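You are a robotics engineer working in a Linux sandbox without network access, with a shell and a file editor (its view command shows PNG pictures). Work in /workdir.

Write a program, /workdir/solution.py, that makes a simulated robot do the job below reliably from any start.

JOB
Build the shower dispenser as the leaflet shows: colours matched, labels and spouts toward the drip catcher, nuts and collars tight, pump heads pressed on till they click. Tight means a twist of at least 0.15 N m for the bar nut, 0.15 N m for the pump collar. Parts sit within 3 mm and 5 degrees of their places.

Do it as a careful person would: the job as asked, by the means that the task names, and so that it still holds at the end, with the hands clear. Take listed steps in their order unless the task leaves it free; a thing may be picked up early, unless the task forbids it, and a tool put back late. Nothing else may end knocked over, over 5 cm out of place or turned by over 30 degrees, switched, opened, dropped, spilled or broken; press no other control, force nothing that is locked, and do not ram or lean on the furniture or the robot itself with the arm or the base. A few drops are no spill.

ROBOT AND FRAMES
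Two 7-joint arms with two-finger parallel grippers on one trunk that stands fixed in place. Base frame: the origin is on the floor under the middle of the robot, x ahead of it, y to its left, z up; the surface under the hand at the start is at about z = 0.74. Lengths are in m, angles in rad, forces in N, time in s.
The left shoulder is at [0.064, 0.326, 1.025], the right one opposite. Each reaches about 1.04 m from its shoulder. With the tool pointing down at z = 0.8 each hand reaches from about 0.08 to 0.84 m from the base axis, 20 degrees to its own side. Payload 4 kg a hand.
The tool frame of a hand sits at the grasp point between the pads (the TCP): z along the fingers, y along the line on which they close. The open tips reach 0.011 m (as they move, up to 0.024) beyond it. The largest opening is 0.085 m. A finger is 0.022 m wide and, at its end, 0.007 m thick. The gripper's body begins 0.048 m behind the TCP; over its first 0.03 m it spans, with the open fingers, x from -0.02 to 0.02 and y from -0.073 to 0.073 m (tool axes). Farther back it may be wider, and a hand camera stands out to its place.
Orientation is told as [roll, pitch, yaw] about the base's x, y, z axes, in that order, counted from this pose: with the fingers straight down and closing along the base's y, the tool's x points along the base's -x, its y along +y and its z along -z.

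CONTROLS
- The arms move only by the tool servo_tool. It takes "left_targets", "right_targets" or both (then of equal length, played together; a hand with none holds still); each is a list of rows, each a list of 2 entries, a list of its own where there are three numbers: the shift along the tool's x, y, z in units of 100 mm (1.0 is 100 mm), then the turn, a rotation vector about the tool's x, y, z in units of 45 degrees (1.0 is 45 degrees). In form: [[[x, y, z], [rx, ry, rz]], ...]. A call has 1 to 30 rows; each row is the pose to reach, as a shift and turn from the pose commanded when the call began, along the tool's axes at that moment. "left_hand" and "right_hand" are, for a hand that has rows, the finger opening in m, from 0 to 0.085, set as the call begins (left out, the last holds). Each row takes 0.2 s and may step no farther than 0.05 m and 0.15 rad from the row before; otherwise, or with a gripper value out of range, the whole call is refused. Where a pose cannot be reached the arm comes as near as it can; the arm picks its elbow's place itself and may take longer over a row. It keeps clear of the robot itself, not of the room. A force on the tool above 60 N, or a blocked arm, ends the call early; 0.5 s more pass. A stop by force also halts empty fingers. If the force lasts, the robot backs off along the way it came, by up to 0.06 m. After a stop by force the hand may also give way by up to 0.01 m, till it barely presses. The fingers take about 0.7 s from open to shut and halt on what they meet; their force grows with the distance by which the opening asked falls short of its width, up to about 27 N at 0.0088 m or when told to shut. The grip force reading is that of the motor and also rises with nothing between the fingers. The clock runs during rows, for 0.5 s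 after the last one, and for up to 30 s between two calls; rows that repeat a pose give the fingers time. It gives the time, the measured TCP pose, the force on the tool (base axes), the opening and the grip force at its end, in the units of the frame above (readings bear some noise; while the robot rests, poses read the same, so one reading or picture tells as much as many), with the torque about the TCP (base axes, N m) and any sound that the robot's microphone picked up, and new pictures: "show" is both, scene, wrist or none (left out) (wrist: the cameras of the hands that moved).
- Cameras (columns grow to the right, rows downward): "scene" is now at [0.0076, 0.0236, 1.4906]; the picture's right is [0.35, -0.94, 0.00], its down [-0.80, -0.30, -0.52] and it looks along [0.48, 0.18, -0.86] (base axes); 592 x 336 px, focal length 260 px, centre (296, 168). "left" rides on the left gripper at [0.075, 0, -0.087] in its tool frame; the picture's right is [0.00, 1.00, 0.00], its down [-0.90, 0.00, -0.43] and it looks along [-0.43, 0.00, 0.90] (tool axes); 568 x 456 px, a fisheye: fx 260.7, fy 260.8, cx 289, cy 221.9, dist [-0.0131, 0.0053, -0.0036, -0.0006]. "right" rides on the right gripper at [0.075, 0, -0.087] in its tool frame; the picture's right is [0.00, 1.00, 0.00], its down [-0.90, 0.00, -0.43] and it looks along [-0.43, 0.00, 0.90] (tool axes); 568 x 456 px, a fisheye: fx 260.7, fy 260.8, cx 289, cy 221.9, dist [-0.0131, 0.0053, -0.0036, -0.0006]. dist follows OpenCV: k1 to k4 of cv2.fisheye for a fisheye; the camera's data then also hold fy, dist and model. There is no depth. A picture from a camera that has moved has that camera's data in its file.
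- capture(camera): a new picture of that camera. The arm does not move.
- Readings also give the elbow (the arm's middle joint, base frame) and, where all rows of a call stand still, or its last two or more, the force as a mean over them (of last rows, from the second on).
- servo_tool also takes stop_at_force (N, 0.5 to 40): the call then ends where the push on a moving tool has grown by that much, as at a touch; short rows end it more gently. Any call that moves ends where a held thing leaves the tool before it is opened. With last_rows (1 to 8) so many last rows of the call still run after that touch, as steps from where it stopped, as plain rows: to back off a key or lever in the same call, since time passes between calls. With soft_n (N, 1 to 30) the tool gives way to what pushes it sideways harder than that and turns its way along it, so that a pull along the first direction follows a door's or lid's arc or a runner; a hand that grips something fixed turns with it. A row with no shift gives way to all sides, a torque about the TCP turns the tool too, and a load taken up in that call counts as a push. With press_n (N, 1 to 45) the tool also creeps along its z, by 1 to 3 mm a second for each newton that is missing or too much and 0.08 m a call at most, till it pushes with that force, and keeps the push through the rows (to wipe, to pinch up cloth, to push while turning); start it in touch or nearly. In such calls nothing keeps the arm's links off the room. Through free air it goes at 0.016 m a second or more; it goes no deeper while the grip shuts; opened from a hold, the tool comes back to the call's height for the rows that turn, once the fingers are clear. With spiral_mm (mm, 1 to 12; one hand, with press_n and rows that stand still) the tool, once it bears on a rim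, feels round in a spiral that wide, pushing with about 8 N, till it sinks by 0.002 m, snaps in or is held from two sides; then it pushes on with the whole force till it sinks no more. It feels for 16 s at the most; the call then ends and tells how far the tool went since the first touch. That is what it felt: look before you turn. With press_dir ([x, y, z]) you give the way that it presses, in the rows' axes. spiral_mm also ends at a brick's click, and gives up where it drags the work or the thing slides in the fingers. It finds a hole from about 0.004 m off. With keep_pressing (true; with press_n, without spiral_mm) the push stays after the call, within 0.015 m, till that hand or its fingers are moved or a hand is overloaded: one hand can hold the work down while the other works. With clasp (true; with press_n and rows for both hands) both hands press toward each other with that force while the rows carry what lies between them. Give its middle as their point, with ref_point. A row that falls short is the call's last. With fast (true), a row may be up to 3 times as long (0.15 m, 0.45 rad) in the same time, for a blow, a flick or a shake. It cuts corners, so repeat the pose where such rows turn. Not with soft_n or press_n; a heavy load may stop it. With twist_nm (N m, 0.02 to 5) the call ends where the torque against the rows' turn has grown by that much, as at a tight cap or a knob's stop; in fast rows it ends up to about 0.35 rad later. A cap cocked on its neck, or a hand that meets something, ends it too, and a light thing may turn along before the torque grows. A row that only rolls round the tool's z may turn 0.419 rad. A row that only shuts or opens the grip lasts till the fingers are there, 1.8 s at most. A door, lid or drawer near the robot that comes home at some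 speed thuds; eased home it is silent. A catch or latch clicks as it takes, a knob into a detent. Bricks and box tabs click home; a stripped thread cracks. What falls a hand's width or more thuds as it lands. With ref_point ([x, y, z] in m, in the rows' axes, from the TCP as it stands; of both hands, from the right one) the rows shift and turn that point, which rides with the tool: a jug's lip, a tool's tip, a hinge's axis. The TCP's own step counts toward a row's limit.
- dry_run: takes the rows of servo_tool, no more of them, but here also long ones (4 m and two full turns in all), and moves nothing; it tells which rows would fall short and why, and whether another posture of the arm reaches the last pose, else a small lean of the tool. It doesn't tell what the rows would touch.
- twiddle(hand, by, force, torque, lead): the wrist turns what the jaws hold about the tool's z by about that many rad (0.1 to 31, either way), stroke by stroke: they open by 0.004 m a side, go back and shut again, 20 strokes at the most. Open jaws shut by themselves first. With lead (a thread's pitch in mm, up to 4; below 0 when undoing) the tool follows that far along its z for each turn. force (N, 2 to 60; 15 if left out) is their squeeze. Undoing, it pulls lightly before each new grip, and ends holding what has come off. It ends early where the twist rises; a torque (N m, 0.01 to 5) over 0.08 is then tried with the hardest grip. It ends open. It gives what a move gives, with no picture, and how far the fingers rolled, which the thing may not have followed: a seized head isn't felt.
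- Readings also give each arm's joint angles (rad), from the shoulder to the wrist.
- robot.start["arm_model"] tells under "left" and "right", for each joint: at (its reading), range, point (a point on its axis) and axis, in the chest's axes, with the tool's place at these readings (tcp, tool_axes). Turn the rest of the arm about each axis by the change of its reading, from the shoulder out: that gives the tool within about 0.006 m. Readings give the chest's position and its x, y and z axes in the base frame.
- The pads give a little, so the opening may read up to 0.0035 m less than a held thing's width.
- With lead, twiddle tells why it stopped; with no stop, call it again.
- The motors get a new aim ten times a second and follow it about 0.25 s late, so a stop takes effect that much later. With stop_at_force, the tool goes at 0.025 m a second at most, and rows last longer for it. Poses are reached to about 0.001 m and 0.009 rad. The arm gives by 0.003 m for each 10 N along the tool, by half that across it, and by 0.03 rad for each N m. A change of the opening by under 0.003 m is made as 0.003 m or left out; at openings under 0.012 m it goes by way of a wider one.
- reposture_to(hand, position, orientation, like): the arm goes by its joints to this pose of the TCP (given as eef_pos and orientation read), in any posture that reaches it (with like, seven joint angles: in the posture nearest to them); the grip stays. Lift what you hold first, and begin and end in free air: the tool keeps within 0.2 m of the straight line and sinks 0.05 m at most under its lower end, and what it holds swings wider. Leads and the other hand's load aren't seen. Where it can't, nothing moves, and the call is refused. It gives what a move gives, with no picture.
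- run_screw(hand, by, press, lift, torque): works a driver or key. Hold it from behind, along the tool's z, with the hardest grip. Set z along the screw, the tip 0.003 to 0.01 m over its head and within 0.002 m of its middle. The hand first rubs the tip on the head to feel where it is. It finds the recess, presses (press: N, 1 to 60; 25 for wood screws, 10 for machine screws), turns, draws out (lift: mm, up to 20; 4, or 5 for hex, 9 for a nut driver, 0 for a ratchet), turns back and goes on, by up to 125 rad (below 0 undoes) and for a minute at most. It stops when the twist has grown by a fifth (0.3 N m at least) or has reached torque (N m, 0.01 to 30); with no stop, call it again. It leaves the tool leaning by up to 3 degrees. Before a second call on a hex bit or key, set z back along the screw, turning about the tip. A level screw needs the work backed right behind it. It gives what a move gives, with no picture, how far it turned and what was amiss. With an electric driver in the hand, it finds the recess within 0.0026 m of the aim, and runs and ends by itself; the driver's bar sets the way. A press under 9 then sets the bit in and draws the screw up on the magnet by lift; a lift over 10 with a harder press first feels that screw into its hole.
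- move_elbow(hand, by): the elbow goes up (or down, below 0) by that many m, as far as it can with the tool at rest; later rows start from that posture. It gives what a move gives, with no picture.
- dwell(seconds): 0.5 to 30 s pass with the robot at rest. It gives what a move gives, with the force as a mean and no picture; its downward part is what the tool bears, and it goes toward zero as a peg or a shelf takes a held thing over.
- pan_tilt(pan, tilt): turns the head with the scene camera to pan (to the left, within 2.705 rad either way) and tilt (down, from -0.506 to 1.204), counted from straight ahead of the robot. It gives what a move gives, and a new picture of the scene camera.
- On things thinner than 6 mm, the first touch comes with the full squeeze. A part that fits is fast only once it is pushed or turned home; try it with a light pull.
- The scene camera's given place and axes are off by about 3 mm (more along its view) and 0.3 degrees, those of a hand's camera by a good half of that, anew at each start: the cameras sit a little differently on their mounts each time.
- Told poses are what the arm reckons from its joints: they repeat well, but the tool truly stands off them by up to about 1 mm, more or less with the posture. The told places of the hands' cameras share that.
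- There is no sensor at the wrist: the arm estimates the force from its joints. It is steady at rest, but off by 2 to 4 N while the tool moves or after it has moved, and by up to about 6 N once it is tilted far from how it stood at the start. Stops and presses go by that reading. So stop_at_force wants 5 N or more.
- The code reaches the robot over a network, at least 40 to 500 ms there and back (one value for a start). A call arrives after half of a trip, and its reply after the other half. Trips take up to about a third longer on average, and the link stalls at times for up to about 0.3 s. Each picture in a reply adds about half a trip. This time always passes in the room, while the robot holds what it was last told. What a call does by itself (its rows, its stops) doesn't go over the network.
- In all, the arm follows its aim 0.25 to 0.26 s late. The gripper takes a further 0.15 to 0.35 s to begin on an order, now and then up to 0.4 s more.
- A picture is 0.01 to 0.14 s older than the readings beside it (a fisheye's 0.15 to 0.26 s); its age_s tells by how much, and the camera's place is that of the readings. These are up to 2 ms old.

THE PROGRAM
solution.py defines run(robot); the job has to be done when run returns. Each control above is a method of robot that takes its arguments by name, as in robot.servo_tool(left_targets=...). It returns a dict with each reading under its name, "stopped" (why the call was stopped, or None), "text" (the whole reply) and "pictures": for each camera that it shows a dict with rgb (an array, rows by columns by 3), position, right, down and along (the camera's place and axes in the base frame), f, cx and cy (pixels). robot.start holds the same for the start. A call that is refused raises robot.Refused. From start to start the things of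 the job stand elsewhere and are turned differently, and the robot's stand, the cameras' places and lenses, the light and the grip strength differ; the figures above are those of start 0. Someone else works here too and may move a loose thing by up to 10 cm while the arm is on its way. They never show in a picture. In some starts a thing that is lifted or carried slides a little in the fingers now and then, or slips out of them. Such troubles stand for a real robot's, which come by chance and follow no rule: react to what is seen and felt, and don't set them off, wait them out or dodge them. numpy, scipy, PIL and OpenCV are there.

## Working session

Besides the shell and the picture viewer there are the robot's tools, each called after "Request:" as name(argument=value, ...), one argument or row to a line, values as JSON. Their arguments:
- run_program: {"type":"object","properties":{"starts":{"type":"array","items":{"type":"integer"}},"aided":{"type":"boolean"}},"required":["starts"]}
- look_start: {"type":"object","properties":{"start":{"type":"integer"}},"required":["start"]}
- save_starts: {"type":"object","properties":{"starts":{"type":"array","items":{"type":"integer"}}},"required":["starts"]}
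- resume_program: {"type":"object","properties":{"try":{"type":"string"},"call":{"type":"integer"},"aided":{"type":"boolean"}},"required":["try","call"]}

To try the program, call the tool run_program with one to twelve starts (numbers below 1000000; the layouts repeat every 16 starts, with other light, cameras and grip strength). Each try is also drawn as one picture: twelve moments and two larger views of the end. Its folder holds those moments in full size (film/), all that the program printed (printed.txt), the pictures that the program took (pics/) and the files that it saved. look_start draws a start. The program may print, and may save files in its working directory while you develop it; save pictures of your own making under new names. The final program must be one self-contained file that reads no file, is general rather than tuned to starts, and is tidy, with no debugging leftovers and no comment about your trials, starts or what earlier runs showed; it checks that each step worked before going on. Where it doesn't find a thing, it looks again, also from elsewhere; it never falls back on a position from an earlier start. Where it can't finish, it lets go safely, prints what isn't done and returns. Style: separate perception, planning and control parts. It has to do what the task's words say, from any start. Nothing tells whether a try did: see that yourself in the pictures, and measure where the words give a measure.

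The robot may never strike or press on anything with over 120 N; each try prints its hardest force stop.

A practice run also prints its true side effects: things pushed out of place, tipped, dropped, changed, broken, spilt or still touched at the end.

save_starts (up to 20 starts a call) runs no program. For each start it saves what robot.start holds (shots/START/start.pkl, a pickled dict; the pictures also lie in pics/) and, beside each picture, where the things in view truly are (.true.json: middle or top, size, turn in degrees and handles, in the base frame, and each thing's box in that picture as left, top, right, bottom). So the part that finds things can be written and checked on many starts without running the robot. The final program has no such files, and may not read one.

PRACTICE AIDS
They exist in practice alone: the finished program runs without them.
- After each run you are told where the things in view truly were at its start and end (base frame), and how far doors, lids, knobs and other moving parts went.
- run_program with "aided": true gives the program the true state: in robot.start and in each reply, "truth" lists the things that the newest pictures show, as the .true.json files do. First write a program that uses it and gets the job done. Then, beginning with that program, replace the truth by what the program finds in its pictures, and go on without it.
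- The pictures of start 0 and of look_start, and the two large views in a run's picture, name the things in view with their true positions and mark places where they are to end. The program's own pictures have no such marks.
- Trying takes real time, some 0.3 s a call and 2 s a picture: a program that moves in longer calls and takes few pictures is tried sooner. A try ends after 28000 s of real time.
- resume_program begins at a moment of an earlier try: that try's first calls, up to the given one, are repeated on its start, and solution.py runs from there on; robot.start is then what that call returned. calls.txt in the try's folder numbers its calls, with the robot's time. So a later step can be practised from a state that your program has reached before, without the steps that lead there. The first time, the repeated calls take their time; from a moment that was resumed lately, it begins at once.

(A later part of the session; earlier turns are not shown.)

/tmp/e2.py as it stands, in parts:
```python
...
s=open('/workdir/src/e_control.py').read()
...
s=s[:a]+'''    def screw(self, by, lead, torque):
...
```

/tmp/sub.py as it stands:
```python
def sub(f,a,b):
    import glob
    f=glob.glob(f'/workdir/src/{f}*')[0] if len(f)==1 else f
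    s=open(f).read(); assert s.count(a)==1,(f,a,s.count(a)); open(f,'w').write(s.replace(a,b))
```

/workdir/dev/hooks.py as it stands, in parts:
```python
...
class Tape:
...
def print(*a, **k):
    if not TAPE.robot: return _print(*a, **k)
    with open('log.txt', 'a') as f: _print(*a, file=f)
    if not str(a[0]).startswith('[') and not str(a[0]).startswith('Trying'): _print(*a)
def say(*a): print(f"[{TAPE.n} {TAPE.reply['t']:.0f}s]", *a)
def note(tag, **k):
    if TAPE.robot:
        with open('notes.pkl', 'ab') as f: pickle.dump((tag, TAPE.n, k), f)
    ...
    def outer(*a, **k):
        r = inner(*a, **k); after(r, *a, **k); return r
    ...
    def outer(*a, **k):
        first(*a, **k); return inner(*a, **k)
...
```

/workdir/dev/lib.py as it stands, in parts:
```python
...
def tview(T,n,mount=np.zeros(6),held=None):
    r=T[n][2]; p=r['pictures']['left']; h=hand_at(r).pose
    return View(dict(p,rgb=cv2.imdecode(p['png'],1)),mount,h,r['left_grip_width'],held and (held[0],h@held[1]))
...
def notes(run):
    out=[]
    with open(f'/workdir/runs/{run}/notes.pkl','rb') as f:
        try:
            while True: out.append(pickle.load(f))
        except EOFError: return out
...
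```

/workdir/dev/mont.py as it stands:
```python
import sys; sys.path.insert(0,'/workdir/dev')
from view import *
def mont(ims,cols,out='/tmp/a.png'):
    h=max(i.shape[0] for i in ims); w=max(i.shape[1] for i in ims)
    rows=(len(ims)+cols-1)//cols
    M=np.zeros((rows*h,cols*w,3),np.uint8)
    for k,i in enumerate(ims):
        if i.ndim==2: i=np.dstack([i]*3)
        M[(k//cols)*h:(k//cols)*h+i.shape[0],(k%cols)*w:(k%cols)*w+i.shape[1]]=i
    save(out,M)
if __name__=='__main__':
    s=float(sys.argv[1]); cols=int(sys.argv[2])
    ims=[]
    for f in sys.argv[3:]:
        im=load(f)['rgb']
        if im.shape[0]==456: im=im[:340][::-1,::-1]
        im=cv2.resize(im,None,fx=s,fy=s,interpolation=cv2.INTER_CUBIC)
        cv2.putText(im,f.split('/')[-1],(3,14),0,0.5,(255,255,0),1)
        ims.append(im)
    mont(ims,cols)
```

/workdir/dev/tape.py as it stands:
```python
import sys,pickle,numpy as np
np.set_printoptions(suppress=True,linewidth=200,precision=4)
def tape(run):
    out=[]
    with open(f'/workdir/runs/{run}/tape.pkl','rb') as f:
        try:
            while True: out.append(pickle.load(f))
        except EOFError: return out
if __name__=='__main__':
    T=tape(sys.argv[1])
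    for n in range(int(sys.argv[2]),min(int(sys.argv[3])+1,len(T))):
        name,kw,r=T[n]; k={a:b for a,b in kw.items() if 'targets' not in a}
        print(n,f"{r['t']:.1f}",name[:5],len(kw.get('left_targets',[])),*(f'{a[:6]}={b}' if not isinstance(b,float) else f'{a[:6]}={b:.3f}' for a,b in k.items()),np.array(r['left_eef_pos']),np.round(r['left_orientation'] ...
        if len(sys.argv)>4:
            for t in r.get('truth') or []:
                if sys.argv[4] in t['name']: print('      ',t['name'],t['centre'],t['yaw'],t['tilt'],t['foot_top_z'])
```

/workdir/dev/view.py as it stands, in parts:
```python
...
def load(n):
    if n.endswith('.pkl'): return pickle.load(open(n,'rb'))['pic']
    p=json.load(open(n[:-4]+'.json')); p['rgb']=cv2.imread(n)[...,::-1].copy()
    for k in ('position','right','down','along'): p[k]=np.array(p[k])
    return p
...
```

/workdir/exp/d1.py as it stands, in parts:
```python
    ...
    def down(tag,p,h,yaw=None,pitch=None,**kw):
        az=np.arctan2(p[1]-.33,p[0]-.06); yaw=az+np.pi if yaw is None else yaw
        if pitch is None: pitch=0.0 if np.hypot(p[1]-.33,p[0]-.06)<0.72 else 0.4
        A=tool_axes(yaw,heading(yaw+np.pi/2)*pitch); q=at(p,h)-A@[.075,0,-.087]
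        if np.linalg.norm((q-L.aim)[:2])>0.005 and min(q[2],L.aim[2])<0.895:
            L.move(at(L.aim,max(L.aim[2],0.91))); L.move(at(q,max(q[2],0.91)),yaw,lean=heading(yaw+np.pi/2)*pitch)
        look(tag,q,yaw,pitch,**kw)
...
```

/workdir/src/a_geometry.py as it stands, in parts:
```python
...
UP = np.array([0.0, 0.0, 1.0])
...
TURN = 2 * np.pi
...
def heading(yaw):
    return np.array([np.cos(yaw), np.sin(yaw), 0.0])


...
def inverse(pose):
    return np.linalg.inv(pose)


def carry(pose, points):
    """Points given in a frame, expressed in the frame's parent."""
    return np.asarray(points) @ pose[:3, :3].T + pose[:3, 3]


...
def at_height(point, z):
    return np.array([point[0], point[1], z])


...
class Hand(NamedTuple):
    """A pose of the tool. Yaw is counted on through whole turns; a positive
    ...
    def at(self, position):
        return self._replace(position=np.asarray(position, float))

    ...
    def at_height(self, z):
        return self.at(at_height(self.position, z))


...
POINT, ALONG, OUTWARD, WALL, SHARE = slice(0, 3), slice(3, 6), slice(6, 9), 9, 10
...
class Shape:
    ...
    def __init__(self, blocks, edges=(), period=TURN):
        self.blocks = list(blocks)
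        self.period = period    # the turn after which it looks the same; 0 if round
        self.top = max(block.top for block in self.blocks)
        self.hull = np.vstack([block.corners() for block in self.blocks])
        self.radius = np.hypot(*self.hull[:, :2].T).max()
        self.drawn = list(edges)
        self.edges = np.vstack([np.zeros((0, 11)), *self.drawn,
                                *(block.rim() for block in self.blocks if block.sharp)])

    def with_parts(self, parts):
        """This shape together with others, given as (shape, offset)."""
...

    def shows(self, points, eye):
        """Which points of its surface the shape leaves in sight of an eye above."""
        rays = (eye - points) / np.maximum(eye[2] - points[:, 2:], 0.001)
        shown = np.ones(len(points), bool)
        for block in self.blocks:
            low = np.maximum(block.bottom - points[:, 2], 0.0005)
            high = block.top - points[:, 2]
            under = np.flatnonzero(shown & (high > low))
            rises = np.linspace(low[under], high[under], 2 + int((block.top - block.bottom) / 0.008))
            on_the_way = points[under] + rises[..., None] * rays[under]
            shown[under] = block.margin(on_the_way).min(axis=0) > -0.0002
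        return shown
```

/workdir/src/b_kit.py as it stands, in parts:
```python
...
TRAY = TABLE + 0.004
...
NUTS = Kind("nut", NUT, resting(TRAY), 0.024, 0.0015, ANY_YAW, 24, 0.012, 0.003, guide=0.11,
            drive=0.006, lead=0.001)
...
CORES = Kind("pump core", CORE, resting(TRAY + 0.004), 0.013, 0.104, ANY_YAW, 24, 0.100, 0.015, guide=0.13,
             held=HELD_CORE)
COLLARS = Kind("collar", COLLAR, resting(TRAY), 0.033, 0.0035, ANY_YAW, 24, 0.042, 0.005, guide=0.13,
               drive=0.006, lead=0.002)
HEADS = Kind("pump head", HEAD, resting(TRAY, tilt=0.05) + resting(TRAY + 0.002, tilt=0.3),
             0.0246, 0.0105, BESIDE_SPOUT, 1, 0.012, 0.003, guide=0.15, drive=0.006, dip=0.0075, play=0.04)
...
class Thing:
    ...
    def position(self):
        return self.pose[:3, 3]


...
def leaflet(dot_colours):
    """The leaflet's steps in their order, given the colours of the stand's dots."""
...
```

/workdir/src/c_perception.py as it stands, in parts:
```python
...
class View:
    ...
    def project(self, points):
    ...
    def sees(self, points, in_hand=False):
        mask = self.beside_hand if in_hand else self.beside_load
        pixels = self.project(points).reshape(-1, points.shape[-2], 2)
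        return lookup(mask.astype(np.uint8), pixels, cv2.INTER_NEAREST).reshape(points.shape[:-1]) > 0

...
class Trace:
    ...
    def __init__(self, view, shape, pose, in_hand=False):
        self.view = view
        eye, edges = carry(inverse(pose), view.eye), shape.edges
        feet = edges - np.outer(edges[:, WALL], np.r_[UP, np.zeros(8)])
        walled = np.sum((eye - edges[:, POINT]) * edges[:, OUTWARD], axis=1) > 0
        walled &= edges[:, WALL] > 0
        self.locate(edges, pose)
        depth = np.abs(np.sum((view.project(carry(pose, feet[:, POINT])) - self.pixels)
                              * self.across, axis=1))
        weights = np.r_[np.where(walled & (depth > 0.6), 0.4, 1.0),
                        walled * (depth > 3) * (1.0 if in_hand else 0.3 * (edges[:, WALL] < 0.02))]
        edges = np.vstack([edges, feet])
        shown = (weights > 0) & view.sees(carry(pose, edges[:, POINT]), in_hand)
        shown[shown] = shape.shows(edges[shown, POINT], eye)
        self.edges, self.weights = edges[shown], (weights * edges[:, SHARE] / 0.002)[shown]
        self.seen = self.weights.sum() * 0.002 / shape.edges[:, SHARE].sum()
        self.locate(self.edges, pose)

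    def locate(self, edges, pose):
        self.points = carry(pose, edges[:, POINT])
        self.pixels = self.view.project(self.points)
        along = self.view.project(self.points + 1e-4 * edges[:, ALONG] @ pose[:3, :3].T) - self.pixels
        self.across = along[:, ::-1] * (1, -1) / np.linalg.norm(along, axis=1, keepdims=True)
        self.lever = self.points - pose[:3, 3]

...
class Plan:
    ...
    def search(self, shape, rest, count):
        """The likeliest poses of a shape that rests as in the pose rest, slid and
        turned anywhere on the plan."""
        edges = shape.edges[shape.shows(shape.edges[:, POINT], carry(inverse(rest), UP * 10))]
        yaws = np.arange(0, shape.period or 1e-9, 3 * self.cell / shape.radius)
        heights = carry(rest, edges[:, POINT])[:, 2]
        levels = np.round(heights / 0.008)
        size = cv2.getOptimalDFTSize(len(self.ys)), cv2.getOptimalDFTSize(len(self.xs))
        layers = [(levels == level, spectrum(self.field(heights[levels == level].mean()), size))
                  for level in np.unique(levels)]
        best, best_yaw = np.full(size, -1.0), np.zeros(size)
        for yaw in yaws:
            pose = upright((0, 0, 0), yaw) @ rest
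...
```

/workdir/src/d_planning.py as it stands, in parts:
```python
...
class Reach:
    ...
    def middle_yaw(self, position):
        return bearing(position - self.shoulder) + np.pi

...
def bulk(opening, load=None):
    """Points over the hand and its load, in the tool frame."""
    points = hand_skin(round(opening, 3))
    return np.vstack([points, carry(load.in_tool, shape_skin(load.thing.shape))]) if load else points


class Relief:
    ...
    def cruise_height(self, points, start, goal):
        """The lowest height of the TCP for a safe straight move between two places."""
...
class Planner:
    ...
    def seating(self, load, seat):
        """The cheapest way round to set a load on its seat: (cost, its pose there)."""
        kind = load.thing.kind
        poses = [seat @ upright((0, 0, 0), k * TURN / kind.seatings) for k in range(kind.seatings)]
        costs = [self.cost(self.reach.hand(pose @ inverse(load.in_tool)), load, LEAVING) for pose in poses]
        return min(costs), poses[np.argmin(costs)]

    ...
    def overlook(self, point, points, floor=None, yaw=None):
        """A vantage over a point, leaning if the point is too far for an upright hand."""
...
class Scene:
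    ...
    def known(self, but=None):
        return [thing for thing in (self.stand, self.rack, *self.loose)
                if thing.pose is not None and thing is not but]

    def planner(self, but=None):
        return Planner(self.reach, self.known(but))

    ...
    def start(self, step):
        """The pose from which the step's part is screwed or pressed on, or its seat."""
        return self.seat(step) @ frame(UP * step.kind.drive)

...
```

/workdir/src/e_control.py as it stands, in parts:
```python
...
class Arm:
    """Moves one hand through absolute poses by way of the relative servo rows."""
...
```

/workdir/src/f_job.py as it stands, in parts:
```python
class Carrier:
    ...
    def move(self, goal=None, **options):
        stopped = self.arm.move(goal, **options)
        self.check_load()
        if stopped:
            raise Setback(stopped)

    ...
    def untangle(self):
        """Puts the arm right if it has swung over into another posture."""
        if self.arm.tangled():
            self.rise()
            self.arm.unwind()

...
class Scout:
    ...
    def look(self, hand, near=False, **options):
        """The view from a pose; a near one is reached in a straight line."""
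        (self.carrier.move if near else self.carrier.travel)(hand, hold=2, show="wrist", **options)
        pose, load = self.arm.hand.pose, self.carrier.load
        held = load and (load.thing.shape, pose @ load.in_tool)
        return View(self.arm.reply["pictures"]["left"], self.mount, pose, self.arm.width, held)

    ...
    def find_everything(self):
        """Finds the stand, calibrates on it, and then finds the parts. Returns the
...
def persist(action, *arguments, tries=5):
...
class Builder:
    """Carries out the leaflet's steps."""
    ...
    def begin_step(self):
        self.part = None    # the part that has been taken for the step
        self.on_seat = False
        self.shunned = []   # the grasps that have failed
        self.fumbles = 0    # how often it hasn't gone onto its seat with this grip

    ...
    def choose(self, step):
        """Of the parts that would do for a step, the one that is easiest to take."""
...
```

View /tmp/a.png

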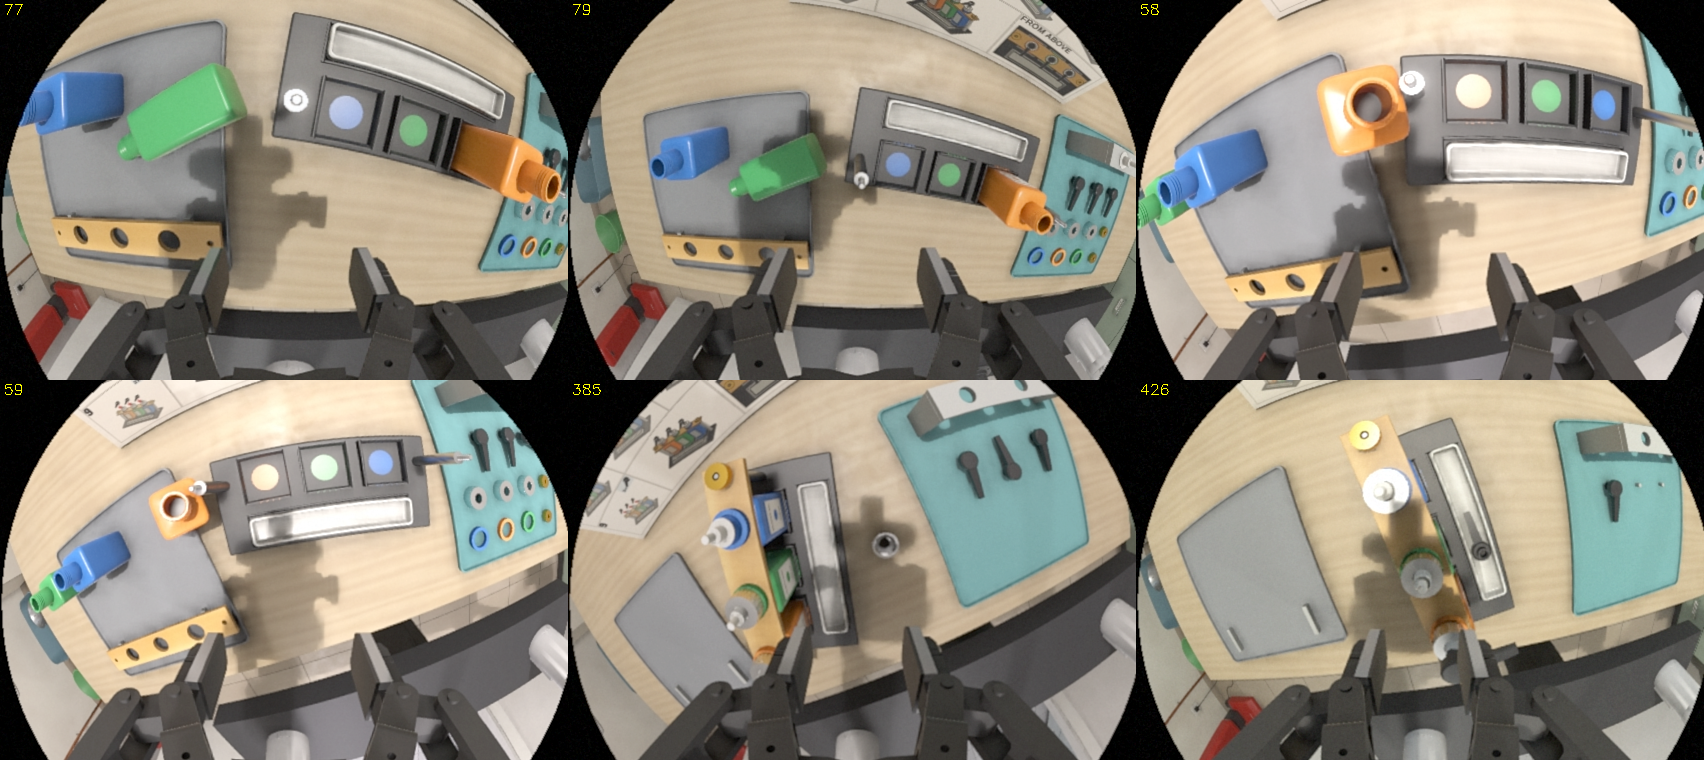

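```bash
cd /workdir && cp -r src old/src2 && cat > dev/extra_drops.py <<'EOF'
def _build(self):
    right = Arm(self.robot, "right")
    right.move(right.hand.at_height(max(right.hand.position[2], 1.15)))
    right.move(right.hand.at((0.25, -0.58, 1.15)))
    self.carrier.untangle()
    steps = leaflet(self.scout.find_everything())
    rng = np.random.default_rng(int(self.scene.stand.position[0] * 1e5))
    note('inventory', mount=self.scout.mount, things=[(t.kind.name, t.colour, t.pose) for t in self.scene.known()])
    order = [s for k in (HEADS, CORES, COLLARS, NUTS) for s in steps if s.kind is k] + [steps[7], steps[0], steps[4]] + steps[1:4]
    self.scout.find_label = lambda flask: None
    for step in order:
        try:
            self.begin_step()
            thing = self.choose(step)
            persist(self.pick, thing, step, tries=2)
            here = self.arm.commanded
            goal = self.scene.reach.hand(self.scene.planner().seating(self.carrier.load, self.scene.start(step))[1] @ inverse(self.carrier.load.in_tool))
            z = self.scene.planner().relief.cruise_height(self.carrier.bulk(), here, goal)
            self.carrier.move(here.at_height(z))
            a, b = np.r_[here.position[:2], z, here[1:]], np.r_[goal.position[:2], z, goal[1:]]
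            p = a + rng.uniform(0.0, 0.4) * (b - a); self.carrier.move(Hand(p[:3], *p[3:]))
            self.carrier.load = None
            self.arm.move(goal.at_height(z), opening=min(thing.kind.span + 0.02, .085))
            d = b - p; centre = p[:3] + d[:3] * min(1, 0.09 / np.linalg.norm(d[:3])); centre[2] = TRAY
            self.scene.loose.remove(thing)
            back = self.scene.reach.middle_yaw(centre); calls = []
            for k in (1, 2, 3, 4):
                hand = self.scene.planner().overlook(centre + 0.07 * heading(back + k * TURN / 4), self.carrier.bulk(), floor=0.95)
                if hand: self.scout.look(hand); calls.append(TAPE.n)
            note('drop', kind=thing.kind.name, colour=thing.colour, centre=centre, calls=calls)
        except Setback as e:
            say('setback', e); self.carrier.load = None
            if thing in self.scene.loose: self.scene.loose.remove(thing)
Builder.build = _build
EOF
cp dev/extra_drops.py dev/extra.py && dev/build; rm dev/extra.py
```

```text
(no output)
```

Request:
run_program(
  starts=[48,52],
  aided=true,
)

```text
start 48: the program ran to its end; ended at 689 s after 264 calls; force stops 0; side effects: none; picture: runs/025_start48/film.png
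truly, at the start (base frame, m): dispenser stand middle [0.419, 0.263, 0.804], turned 69.0 degrees; drip catcher middle [0.416, 0.569, 0.753], turned -90.0 degrees; locking bar middle [0.341, 0.569, 0.76], turned -90.0 degrees; shampoo flask middle [0.506, 0.484, 0.808], turned -90.0 degrees; marker ring middle [0.327, -0.02, 0.748], turned -90.0 degrees; pump core middle [0.545, 0.02, 0.812], turned -90.0 degrees; conditioner flask middle [0.506, 0.654, 0.808], turned -90.0 degrees; marker ring middle [0.327, -0.085, 0.748], turned -90.0 degrees; pump core middle [0.545, -0.05, 0.812], turned -90.0 degrees; shower gel flask middle [0.506, 0.569, 0.808], turned -90.0 degrees; marker ring middle [0.327, 0.045, 0.748], turned -90.0 degrees; pump core middle [0.545, -0.12, 0.812], turned -90.0 degrees; bar nut middle [0.327, -0.148, 0.75], turned -90.0 degrees; bar nut middle [0.392, -0.148, 0.75], turned -90.0 degrees; pump collar middle [0.392, 0.045, 0.753], turned -90.0 degrees; pump head middle [0.46, 0.012, 0.755], turned -90.0 degrees
truly, at the end (base frame, m): dispenser stand middle [0.419, 0.263, 0.804], turned 69.0 degrees; drip catcher middle [0.405, 0.442, 0.759], turned -108.0 degrees; locking bar middle [0.347, 0.495, 0.759], turned -96.0 degrees; shampoo flask middle [0.543, 0.478, 0.774], turned 84.0 degrees; marker ring middle [0.345, 0.071, 0.756], turned -92.0 degrees; pump core middle [0.401, 0.219, 0.77], turned 154.0 degrees; conditioner flask middle [0.372, 0.494, 0.789], turned -75.0 degrees; marker ring middle [0.324, -0.105, 0.748], turned -83.0 degrees; pump core middle [0.442, 0.162, 0.761], turned 75.0 degrees; shower gel flask middle [0.455, 0.418, 0.814], turned -104.0 degrees; marker ring middle [0.326, 0.046, 0.748], turned -90.0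 degrees; pump core middle [0.508, 0.151, 0.749], turned 155.0 degrees; bar nut middle [0.328, -0.074, 0.75], turned -77.0 degrees; bar nut middle [0.427, 0.077, 0.754], turned 46.0 degrees; pump collar middle [0.395, 0.106, 0.757], turned -92.0 degrees; pump head middle [0.478, 0.054, 0.752], turned -1.0 degrees

start 52: the program ran to its end; ended at 677 s after 272 calls; force stops 0; side effects: none; picture: runs/025_start52/film.png
truly, at the start (base frame, m): dispenser stand middle [0.461, 0.215, 0.804], turned -91.0 degrees; drip catcher middle [0.415, 0.52, 0.753], turned -90.0 degrees; locking bar middle [0.34, 0.52, 0.76], turned -90.0 degrees; shampoo flask middle [0.505, 0.435, 0.808], turned -90.0 degrees; marker ring middle [0.328, -0.062, 0.748], turned -87.0 degrees; pump core middle [0.544, -0.011, 0.812], turned -87.0 degrees; conditioner flask middle [0.505, 0.605, 0.808], turned -90.0 degrees; marker ring middle [0.332, -0.127, 0.748], turned -87.0 degrees; pump core middle [0.548, -0.081, 0.812], turned -87.0 degrees; shower gel flask middle [0.505, 0.52, 0.808], turned -90.0 degrees; marker ring middle [0.325, 0.003, 0.748], turned -87.0 degrees; pump core middle [0.551, -0.151, 0.812], turned -87.0 degrees; bar nut middle [0.335, -0.19, 0.75], turned -87.0 degrees; bar nut middle [0.4, -0.187, 0.75], turned -87.0 degrees; pump collar middle [0.39, 0.006, 0.753], turned -87.0 degrees; pump head middle [0.459, -0.023, 0.755], turned -87.0 degrees
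truly, at the end (base frame, m): dispenser stand middle [0.461, 0.215, 0.804], turned -91.0 degrees; drip catcher middle [0.412, 0.422, 0.758], turned -106.0 degrees; locking bar middle [0.391, 0.491, 0.768], turned -173.0 degrees; shampoo flask middle [0.473, 0.442, 0.787], turned -167.0 degrees; marker ring middle [0.293, 0.074, 0.744], turned -66.0 degrees; pump core middle [0.509, 0.129, 0.771], turned -111.0 degrees; conditioner flask middle [0.613, 0.422, 0.765], turned -1.0 degrees; marker ring middle [0.295, -0.139, 0.753], turned -125.0 degrees; pump core middle [0.513, 0.239, 0.77], turned -4.0 degrees; shower gel flask middle [0.564, 0.517, 0.788], turned 126.0 degrees; marker ring middle [0.324, 0.004, 0.748], turned -87.0 degrees; pump core middle [0.429, 0.028, 0.753], turned -97.0 degrees; bar nut middle [0.359, -0.12, 0.75], turned -97.0 degrees; bar nut middle [0.459, -0.068, 0.75], turned -175.0 degrees; pump collar middle [0.429, 0.138, 0.764], turned -36.0 degrees; pump head middle [0.567, 0.053, 0.751], turned 27.0 degrees
```

```bash
cd /workdir && cat > /tmp/t31.py <<'EOF'
from lib import *
import mont
run=sys.argv[1]; T=tape(run); ims=[]
for tag,n,k in notes(run):
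    if tag!='drop': continue
    c=k['calls'][-1]; v=tview(T,c); p=v.project(k['centre'])
    im=cv2.getRectSubPix(v.rgb,(280,240),(float(p[0]),float(p[1]))); im=(np.clip(im/255,0,1)**.75*255).astype(np.uint8)
    im=cv2.resize(im,None,fx=1.2,fy=1.2,interpolation=cv2.INTER_CUBIC)
    cv2.putText(im,f"{c} {k['kind']}",(3,14),0,0.5,(255,0,0),2); ims.append(im)
mont.mont(ims,6)
print([(t['name'][-7:],t['tilt']) for t in T[-1][2]['truth']])
EOF
dev/py /tmp/t31.py 025_start48; cp /tmp/a.png /tmp/b.png; dev/py /tmp/t31.py 025_start52; grep -h -i "setback\|trying" runs/025*/log.txt
```

```text
[('r stand', 0), ('catcher', 176), ('ing bar', 5), ('o flask', 85), ('er ring', 3), ('mp core', 99), ('r flask', 91), ('er ring', 0), ('mp core', 80), ('l flask', 8), ('er ring', 0), ('mp core', 84), ('bar nut', 0), ('bar nut', 162), (' collar', 87), ('mp head', 68)]
[('r stand', 0), ('catcher', 3), ('ing bar', 177), ('o flask', 72), ('er ring', 0), ('mp core', 89), ('r flask', 90), ('er ring', 16), ('mp core', 99), ('l flask', 71), ('er ring', 0), ('mp core', 84), ('bar nut', 0), ('bar nut', 180), (' collar', 12), ('mp head', 4)]
Trying again: the fingers were held up beside the collar.
```

View /tmp/a.png

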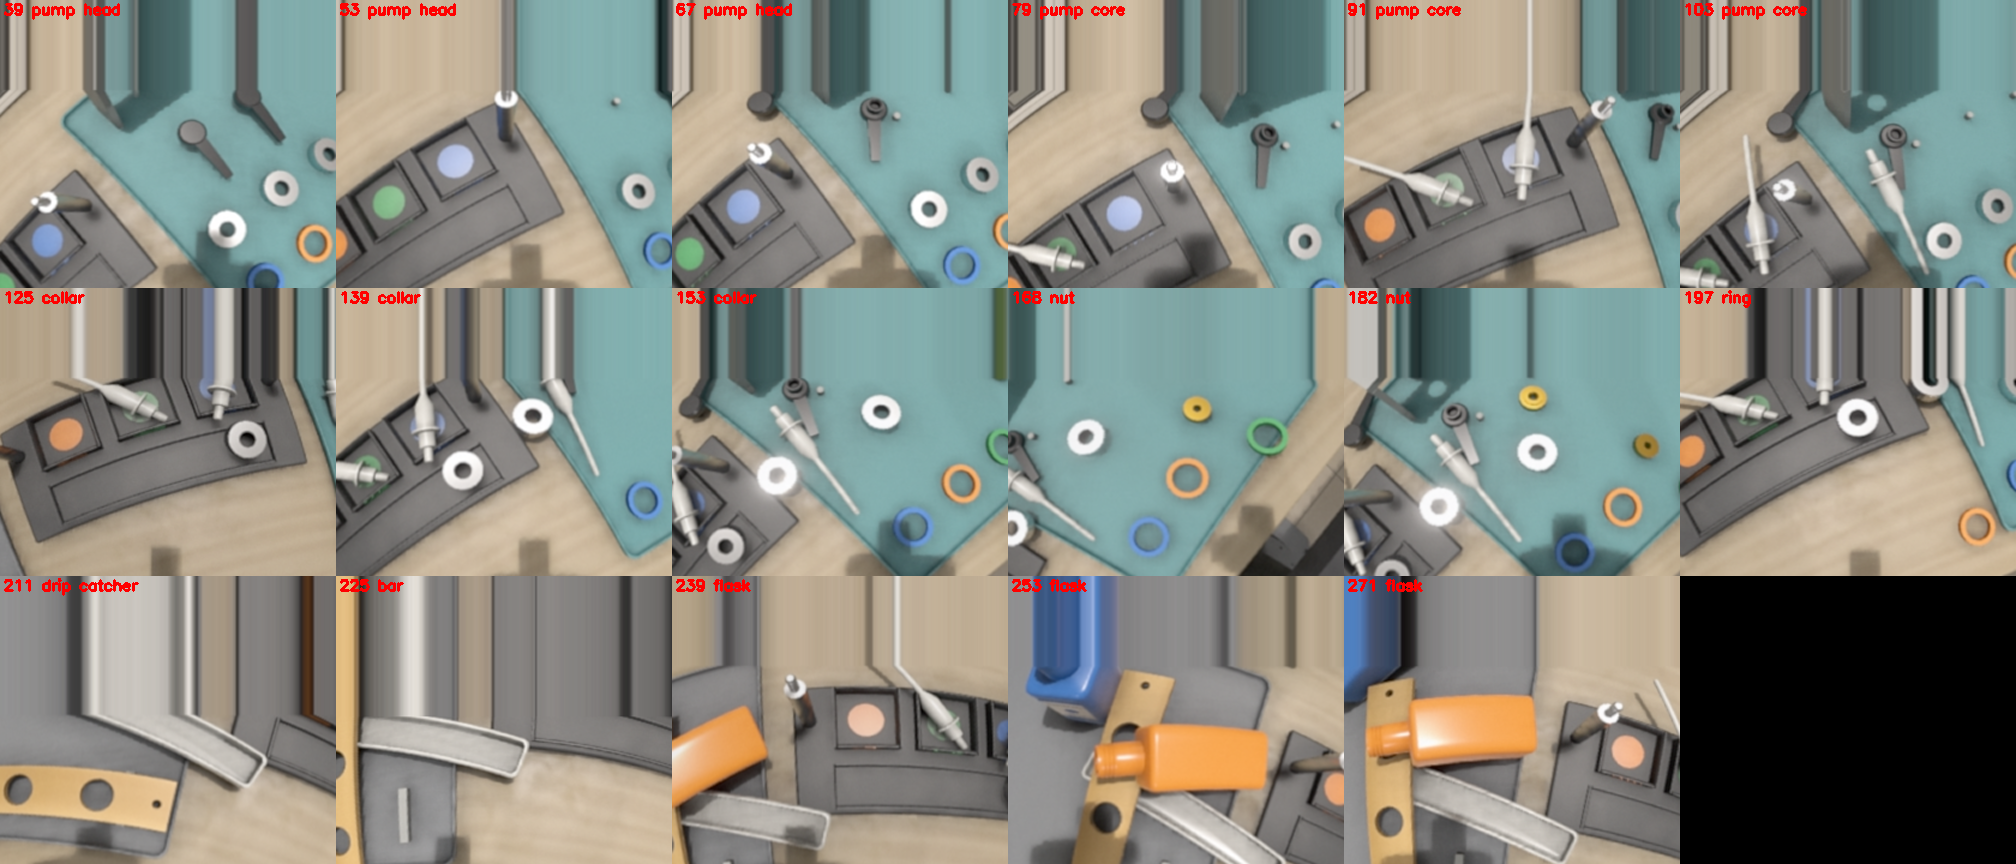

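```bash
cd /workdir && cat > /tmp/t32.py <<'EOF'
from lib import *
import mont
ims=[]
def crop(run,name,idx,lo,hi,half,scale=None):
    T=tape(run); mount=notes(run)[0][2]['mount']
    best=[]
    for n in range(lo,min(hi,len(T))):
        if not T[n][2]['pictures']: continue
        c=np.array([t for t in T[n][2]['truth'] if name in t['name']][idx]['centre']) if isinstance(name,str) else np.array(name)
        v=tview(T,n,mount)
        if v.sees(c[None])[0] and 25<v.project(c)[1]: best.append((np.linalg.norm(v.eye-c),n,v,c))
    best.sort(key=lambda b:b[0])
    for d,n,v,c in best[:2]:
        p=v.project(c); h=int(half*260/d); im=cv2.getRectSubPix(v.rgb,(2*h,2*h),(float(p[0]),float(p[1])))
        im=cv2.resize((np.clip(im/255,0,1)**.75*255).astype(np.uint8),(320,320),interpolation=cv2.INTER_CUBIC)
        cv2.putText(im,f"{run[-2:]}:{n} d={d:.2f}",(3,14),0,0.5,(255,0,0),2); ims.append(im)
crop('025_start52','poo flask',0,236,272,0.08)
crop('024_start60','ner flask',0,75,90,0.08)
crop('025_start52','core',2,100,272,0.08)
crop('025_start52','nut',1,180,272,0.025)
crop('025_start48','nut',1,175,272,0.025)
crop('025_start48','collar',0,160,272,0.03)
crop('025_start48','head',0,70,272,0.045)
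crop('024_start58',(0.421,0.1052,0.75),0,383,392,0.03)
crop('025_start48','catcher',0,200,215,0.11)
mont.mont(ims,6)
EOF
dev/py /tmp/t32.py
```

```text
(no output)
```

View /tmp/a.png

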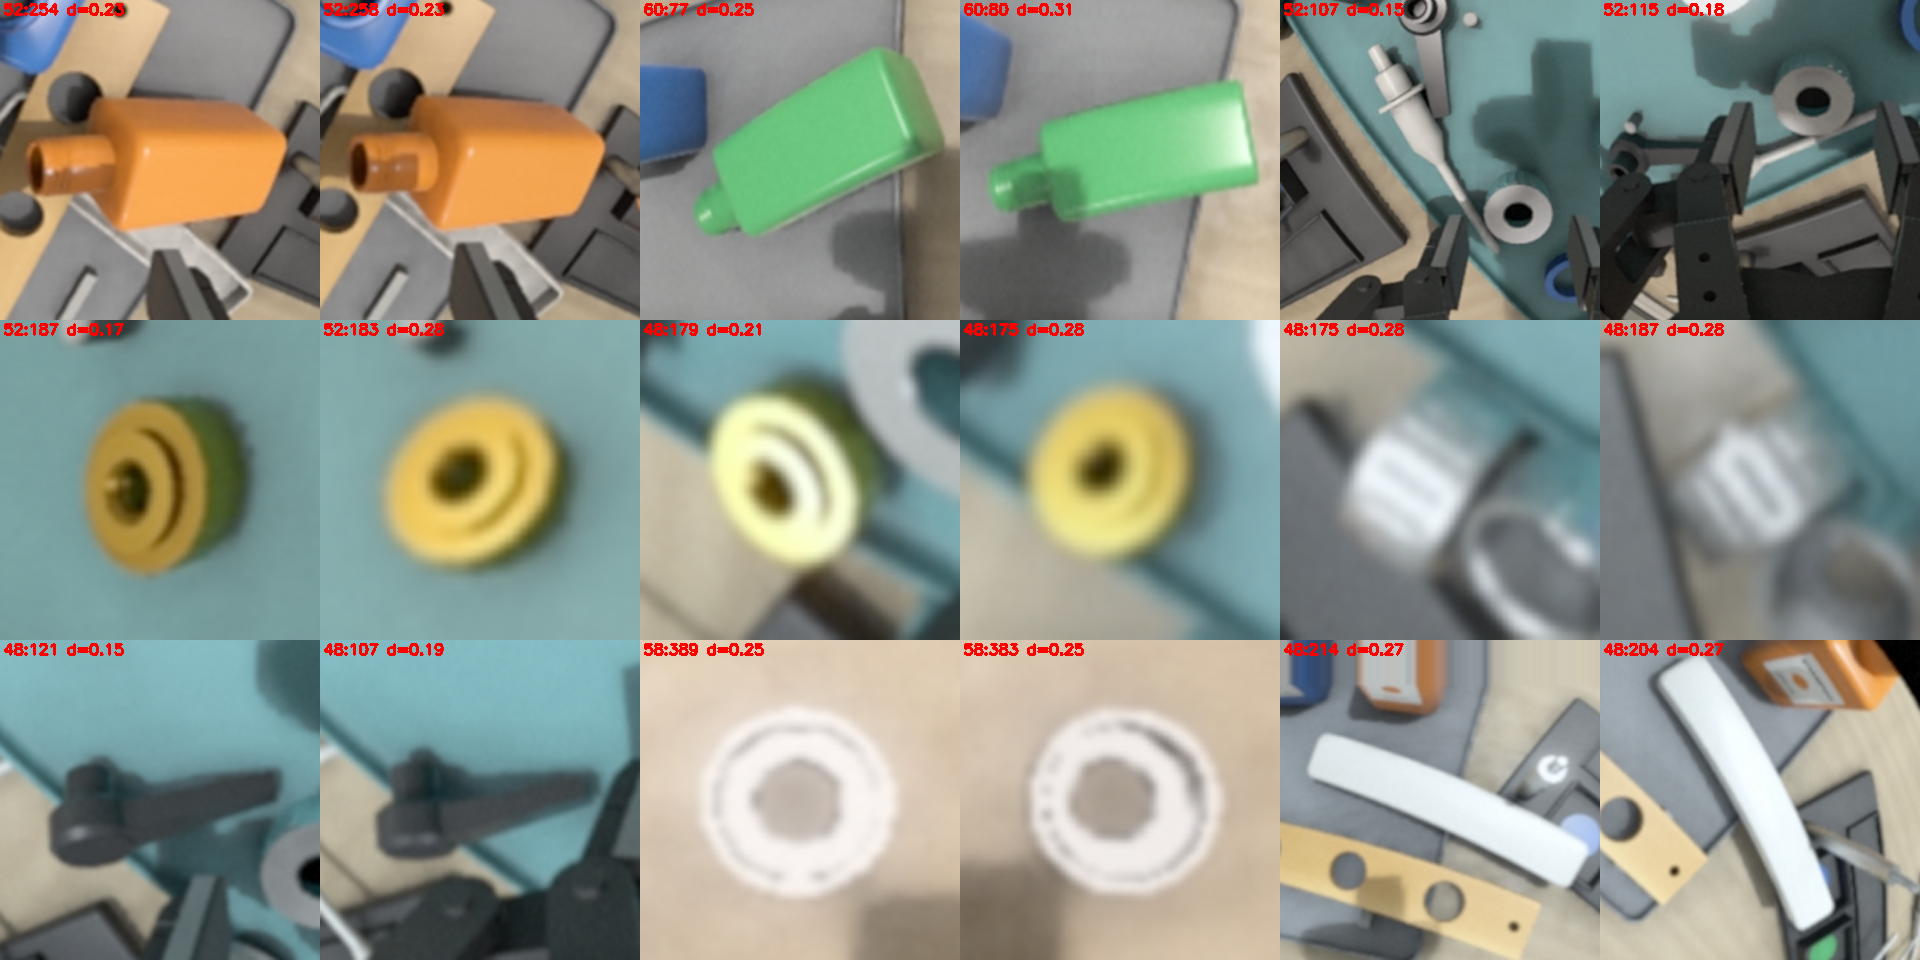

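```bash
cd /workdir && cat dev/sub.py && cat > /tmp/e1.py <<'EOF'
from sub import sub
sub('a','''    def shows(self, points, eye):
        """Which points of its surface the shape leaves in sight of an eye above."""
''','''    def look(self, eye, close=False):
        """The edge samples that an eye above can see, and how clearly each shows.
        Seen close up, the feet of the walls show well too."""
        edges, sight = self.edges, eye - self.edges[:, POINT]
        feet = edges - np.outer(edges[:, WALL], np.r_[UP, np.zeros(8)])
        walled = np.sum(sight * edges[:, OUTWARD], axis=1) > 0
        normals = np.cross(sight, edges[:, ALONG])
        subtended = (walled * edges[:, WALL] * np.abs(normals[:, 2])
                     / np.linalg.norm(normals, axis=1) / np.linalg.norm(sight, axis=1))
        weights = np.r_[np.where(subtended > 0.002, 0.4, 1.0),
                        (subtended > 0.011) * (1.0 if close else 0.3 * (edges[:, WALL] < 0.02))]
        edges, shown = np.vstack([edges, feet]), weights > 0
        shown[shown] = self.shows(edges[shown, POINT], eye)
        return edges[shown], weights[shown]

    def shows(self, points, eye):
        """Which points of its surface the shape leaves in sight of an eye above."""
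''')
sub('a','''        self.edges = np.vstack([np.zeros((0, 11)), *self.drawn,
                                *(block.rim() for block in self.blocks if block.sharp)])
''','''        self.edges = np.vstack([np.zeros((0, 11)), *self.drawn,
                                *(block.rim() for block in self.blocks if block.sharp)])
        self.edge_length = self.edges[:, SHARE].sum()
''')
open('/workdir/src/a_geometry.py','a').write('''

class Solid:
    """How a body looks from any side: the outline of its convex lumps, each the
    hull of some blocks, and the rims on the faces that look up and down."""

    def __init__(self, lumps, upper=(), lower=(), period=TURN):
        self.lumps = [np.vstack([block.corners() for block in lump]) for lump in lumps]
        self.rims = [(side, rim) for side, rims in ((1, upper), (-1, lower)) for rim in rims]
        self.period, self.hull = period, np.vstack(self.lumps)
        self.middle = (self.hull.min(axis=0) + self.hull.max(axis=0)) / 2
        self.radius = np.linalg.norm(self.hull - self.middle, axis=1).max()
        self.edge_length = 4 * self.radius

    def look(self, eye, close=False):
        """The edge samples that an eye can see, and how clearly each shows."""
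        axes = np.linalg.svd([self.middle - eye])[2]

        def flat(points):
            depth, *across = axes @ (points - eye).T
            return (across / depth).T

        def covered(points, lumps):
            inside = np.zeros(len(points), bool)
            for corners in (flat(outlines[k]) for k in lumps):
                sides, rays = np.roll(corners, -1, axis=0) - corners, flat(points)[:, None] - corners
                inside |= np.all(sides[:, 0] * rays[..., 1] > sides[:, 1] * rays[..., 0], axis=1)
            return inside

        outlines = [lump[cv2.convexHull(flat(lump).astype(np.float32), returnPoints=False)[:, 0]]
                    for lump in self.lumps]
        every, pieces = range(len(outlines)), []
        for k, outline in enumerate(outlines):
            edges = polygon(outline)
            pieces.append((edges[~covered(edges[:, POINT], set(every) - {k})], 1.0))
        for side, rim in self.rims:
            if side * (eye[2] - rim[0, 2]) > 0.3 * np.linalg.norm(eye - self.middle):
                nearer = [k for k in every if np.min(side * (self.lumps[k][:, 2] - rim[0, 2])) > -1e-4]
                pieces.append((rim[~covered(rim[:, POINT], nearer)], 0.7))
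        return (np.vstack([edges for edges, _ in pieces]),
                np.concatenate([np.full(len(edges), weight) for edges, weight in pieces]))


def polygon(corners):
    """Edge samples all round a polygon in space."""
    runs = np.roll(corners, -1, axis=0) - corners
    lengths = np.linalg.norm(runs, axis=1)
    ends, count = np.cumsum(lengths), int(np.clip(lengths.sum() / 0.002, 8, 150))
    marks = (np.arange(count) + 0.5) * ends[-1] / count
    side = np.searchsorted(ends, marks)
    rows = np.zeros((count, 11))
    rows[:, ALONG], rows[:, SHARE] = runs[side] / lengths[side, None], ends[-1] / count
    rows[:, POINT] = corners[side] + rows[:, ALONG] * (marks - (ends - lengths)[side])[:, None]
    return rows
''')
sub('c','''        eye, edges = carry(inverse(pose), view.eye), shape.edges
        feet = edges - np.outer(edges[:, WALL], np.r_[UP, np.zeros(8)])
        walled = np.sum((eye - edges[:, POINT]) * edges[:, OUTWARD], axis=1) > 0
        walled &= edges[:, WALL] > 0
        self.locate(edges, pose)
        depth = np.abs(np.sum((view.project(carry(pose, feet[:, POINT])) - self.pixels)
                              * self.across, axis=1))
        weights = np.r_[np.where(walled & (depth > 0.6), 0.4, 1.0),
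                        walled * (depth > 3) * (1.0 if in_hand else 0.3 * (edges[:, WALL] < 0.02))]
        edges = np.vstack([edges, feet])
        shown = (weights > 0) & view.sees(carry(pose, edges[:, POINT]), in_hand)
        shown[shown] = shape.shows(edges[shown, POINT], eye)
        self.edges, self.weights = edges[shown], (weights * edges[:, SHARE] / 0.002)[shown]
        self.seen = self.weights.sum() * 0.002 / shape.edges[:, SHARE].sum()
''','''        edges, weights = shape.look(carry(inverse(pose), view.eye), in_hand)
        shown = view.sees(carry(pose, edges[:, POINT]), in_hand) if len(edges) else []
        self.edges, self.weights = edges[shown], (weights * edges[:, SHARE] / 0.002)[shown]
        self.seen = self.weights.sum() * 0.002 / shape.edge_length
''')
sub('c','''        edges = shape.edges[shape.shows(shape.edges[:, POINT], carry(inverse(rest), UP * 10))]
''','''        edges = shape.look(carry(inverse(rest), UP * 10))[0]
''')
EOF
dev/py /tmp/e1.py; cat /tmp/t7.py; cat /tmp/t17.py
```

```text
def sub(f,a,b):
    import glob
    f=glob.glob(f'/workdir/src/{f}*')[0] if len(f)==1 else f
    s=open(f).read(); assert s.count(a)==1,(f,a,s.count(a)); open(f,'w').write(s.replace(a,b))
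from lib import *
CAL=pickle.load(open('dev/cal.pkl','rb'))
for s in map(int,sys.argv[1:]):
    V,T=data(s,CAL[s-16][0]); P=Plan(V['survey'],(0.15,-0.45),(0.80,0.9))
    R=Reach(np.array([.06,.33,1.025])); S=Scene(R); sc=[]
    for t in [S.stand,S.rack,*S.loose]:
        f=discover(P,t,S.known()); sc.append(f.score if f else 0)
        t.pose=settled(V['survey'],t,f.pose)
        if t.kind is FLASKS: t.pose=upright(t.position,wrap(yaw_of(t.pose),np.pi/2)-np.pi/2)
    S.unpack_rack(); out=[]; t0=time.time()
    for step in leaflet(COLOURS):
        g,t=min(((S.planner(t).grasp(t,S.start(step)),t) for t in S.loose if t.kind is step.kind and t.colour==step.colour),key=lambda o:o[0].cost)
        if g.tool is None: out.append(f'{step} NONE')
        else:
            h=R.hand(t.pose@g.tool)
            out.append(f"{step.kind.name.split()[-1][:3]}{'' if abs(t.position[2]-step.kind.rests[0][2,3])<1e-4 else '!'} {g.cost:.1f}"+('B' if g.blind else '')+('A' if t.kind is HEADS and abs(g.tool[1,1])>.1 else '')+('S' if g.opening<t.kind.span+.01 else '')+(f' p{h.pitch:.2f}' if abs(h.pitch)>.1 else ''))
        S.fitted(t,step)
    print(s,f'{time.time()-t0:.0f}s min score {min(sc):.2f}','|'.join(out),flush=True)
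from lib import *
D=pickle.load(open('dev/inhand.pkl','rb')); rng=np.random.default_rng(0)
def vw(d): return View(dict(d['pic'],rgb=cv2.imdecode(d['pic']['png'],1)),d['mount'],d['h'],d['w'])
for name,kind in KINDS.items():
    if len(sys.argv)>1 and name not in sys.argv[1].split(','): continue
    R=[]; t0=time.time()
    for d in D:
        if d['kind']!=name or d['tag']!='grip' or (d['s'],d['n']) in ((40,38),(40,253),(38,436),(39,467)): continue
        v=vw(d); pose=d['h']@d['in_tool']; A=d['h'][:3,:3].T; row=[]
        for k in range(2):
            a=rng.uniform(0,TURN); r=rng.uniform(.003,.009)*k; st=nudged(pose,np.array([r*np.cos(a),0,r*np.sin(a),rng.uniform(-.1,.1)*k,0,0])@gripped(pose,d['h'],1,1,0))
            f=grip_seen(v,kind,st)
            row+=[f.score*10,*mm(A@(f.pose[:3,3]-pose[:3,3])),np.degrees(A@turn_of(f.pose[:3,:3]@pose[:3,:3].T))[1]]
        R.append(row)
        if max(abs(row[1]),abs(row[6]))>2.2 or max(abs(row[3]),abs(row[8]))>3: print('   ',name,d['s'],d['n'],np.round(row,1))
    R=np.array(R); print(name,len(R),'median',np.median(R,0).round(1),'sd',R.std(0).round(1),round((time.time()-t0)/len(R)/2,1))
```

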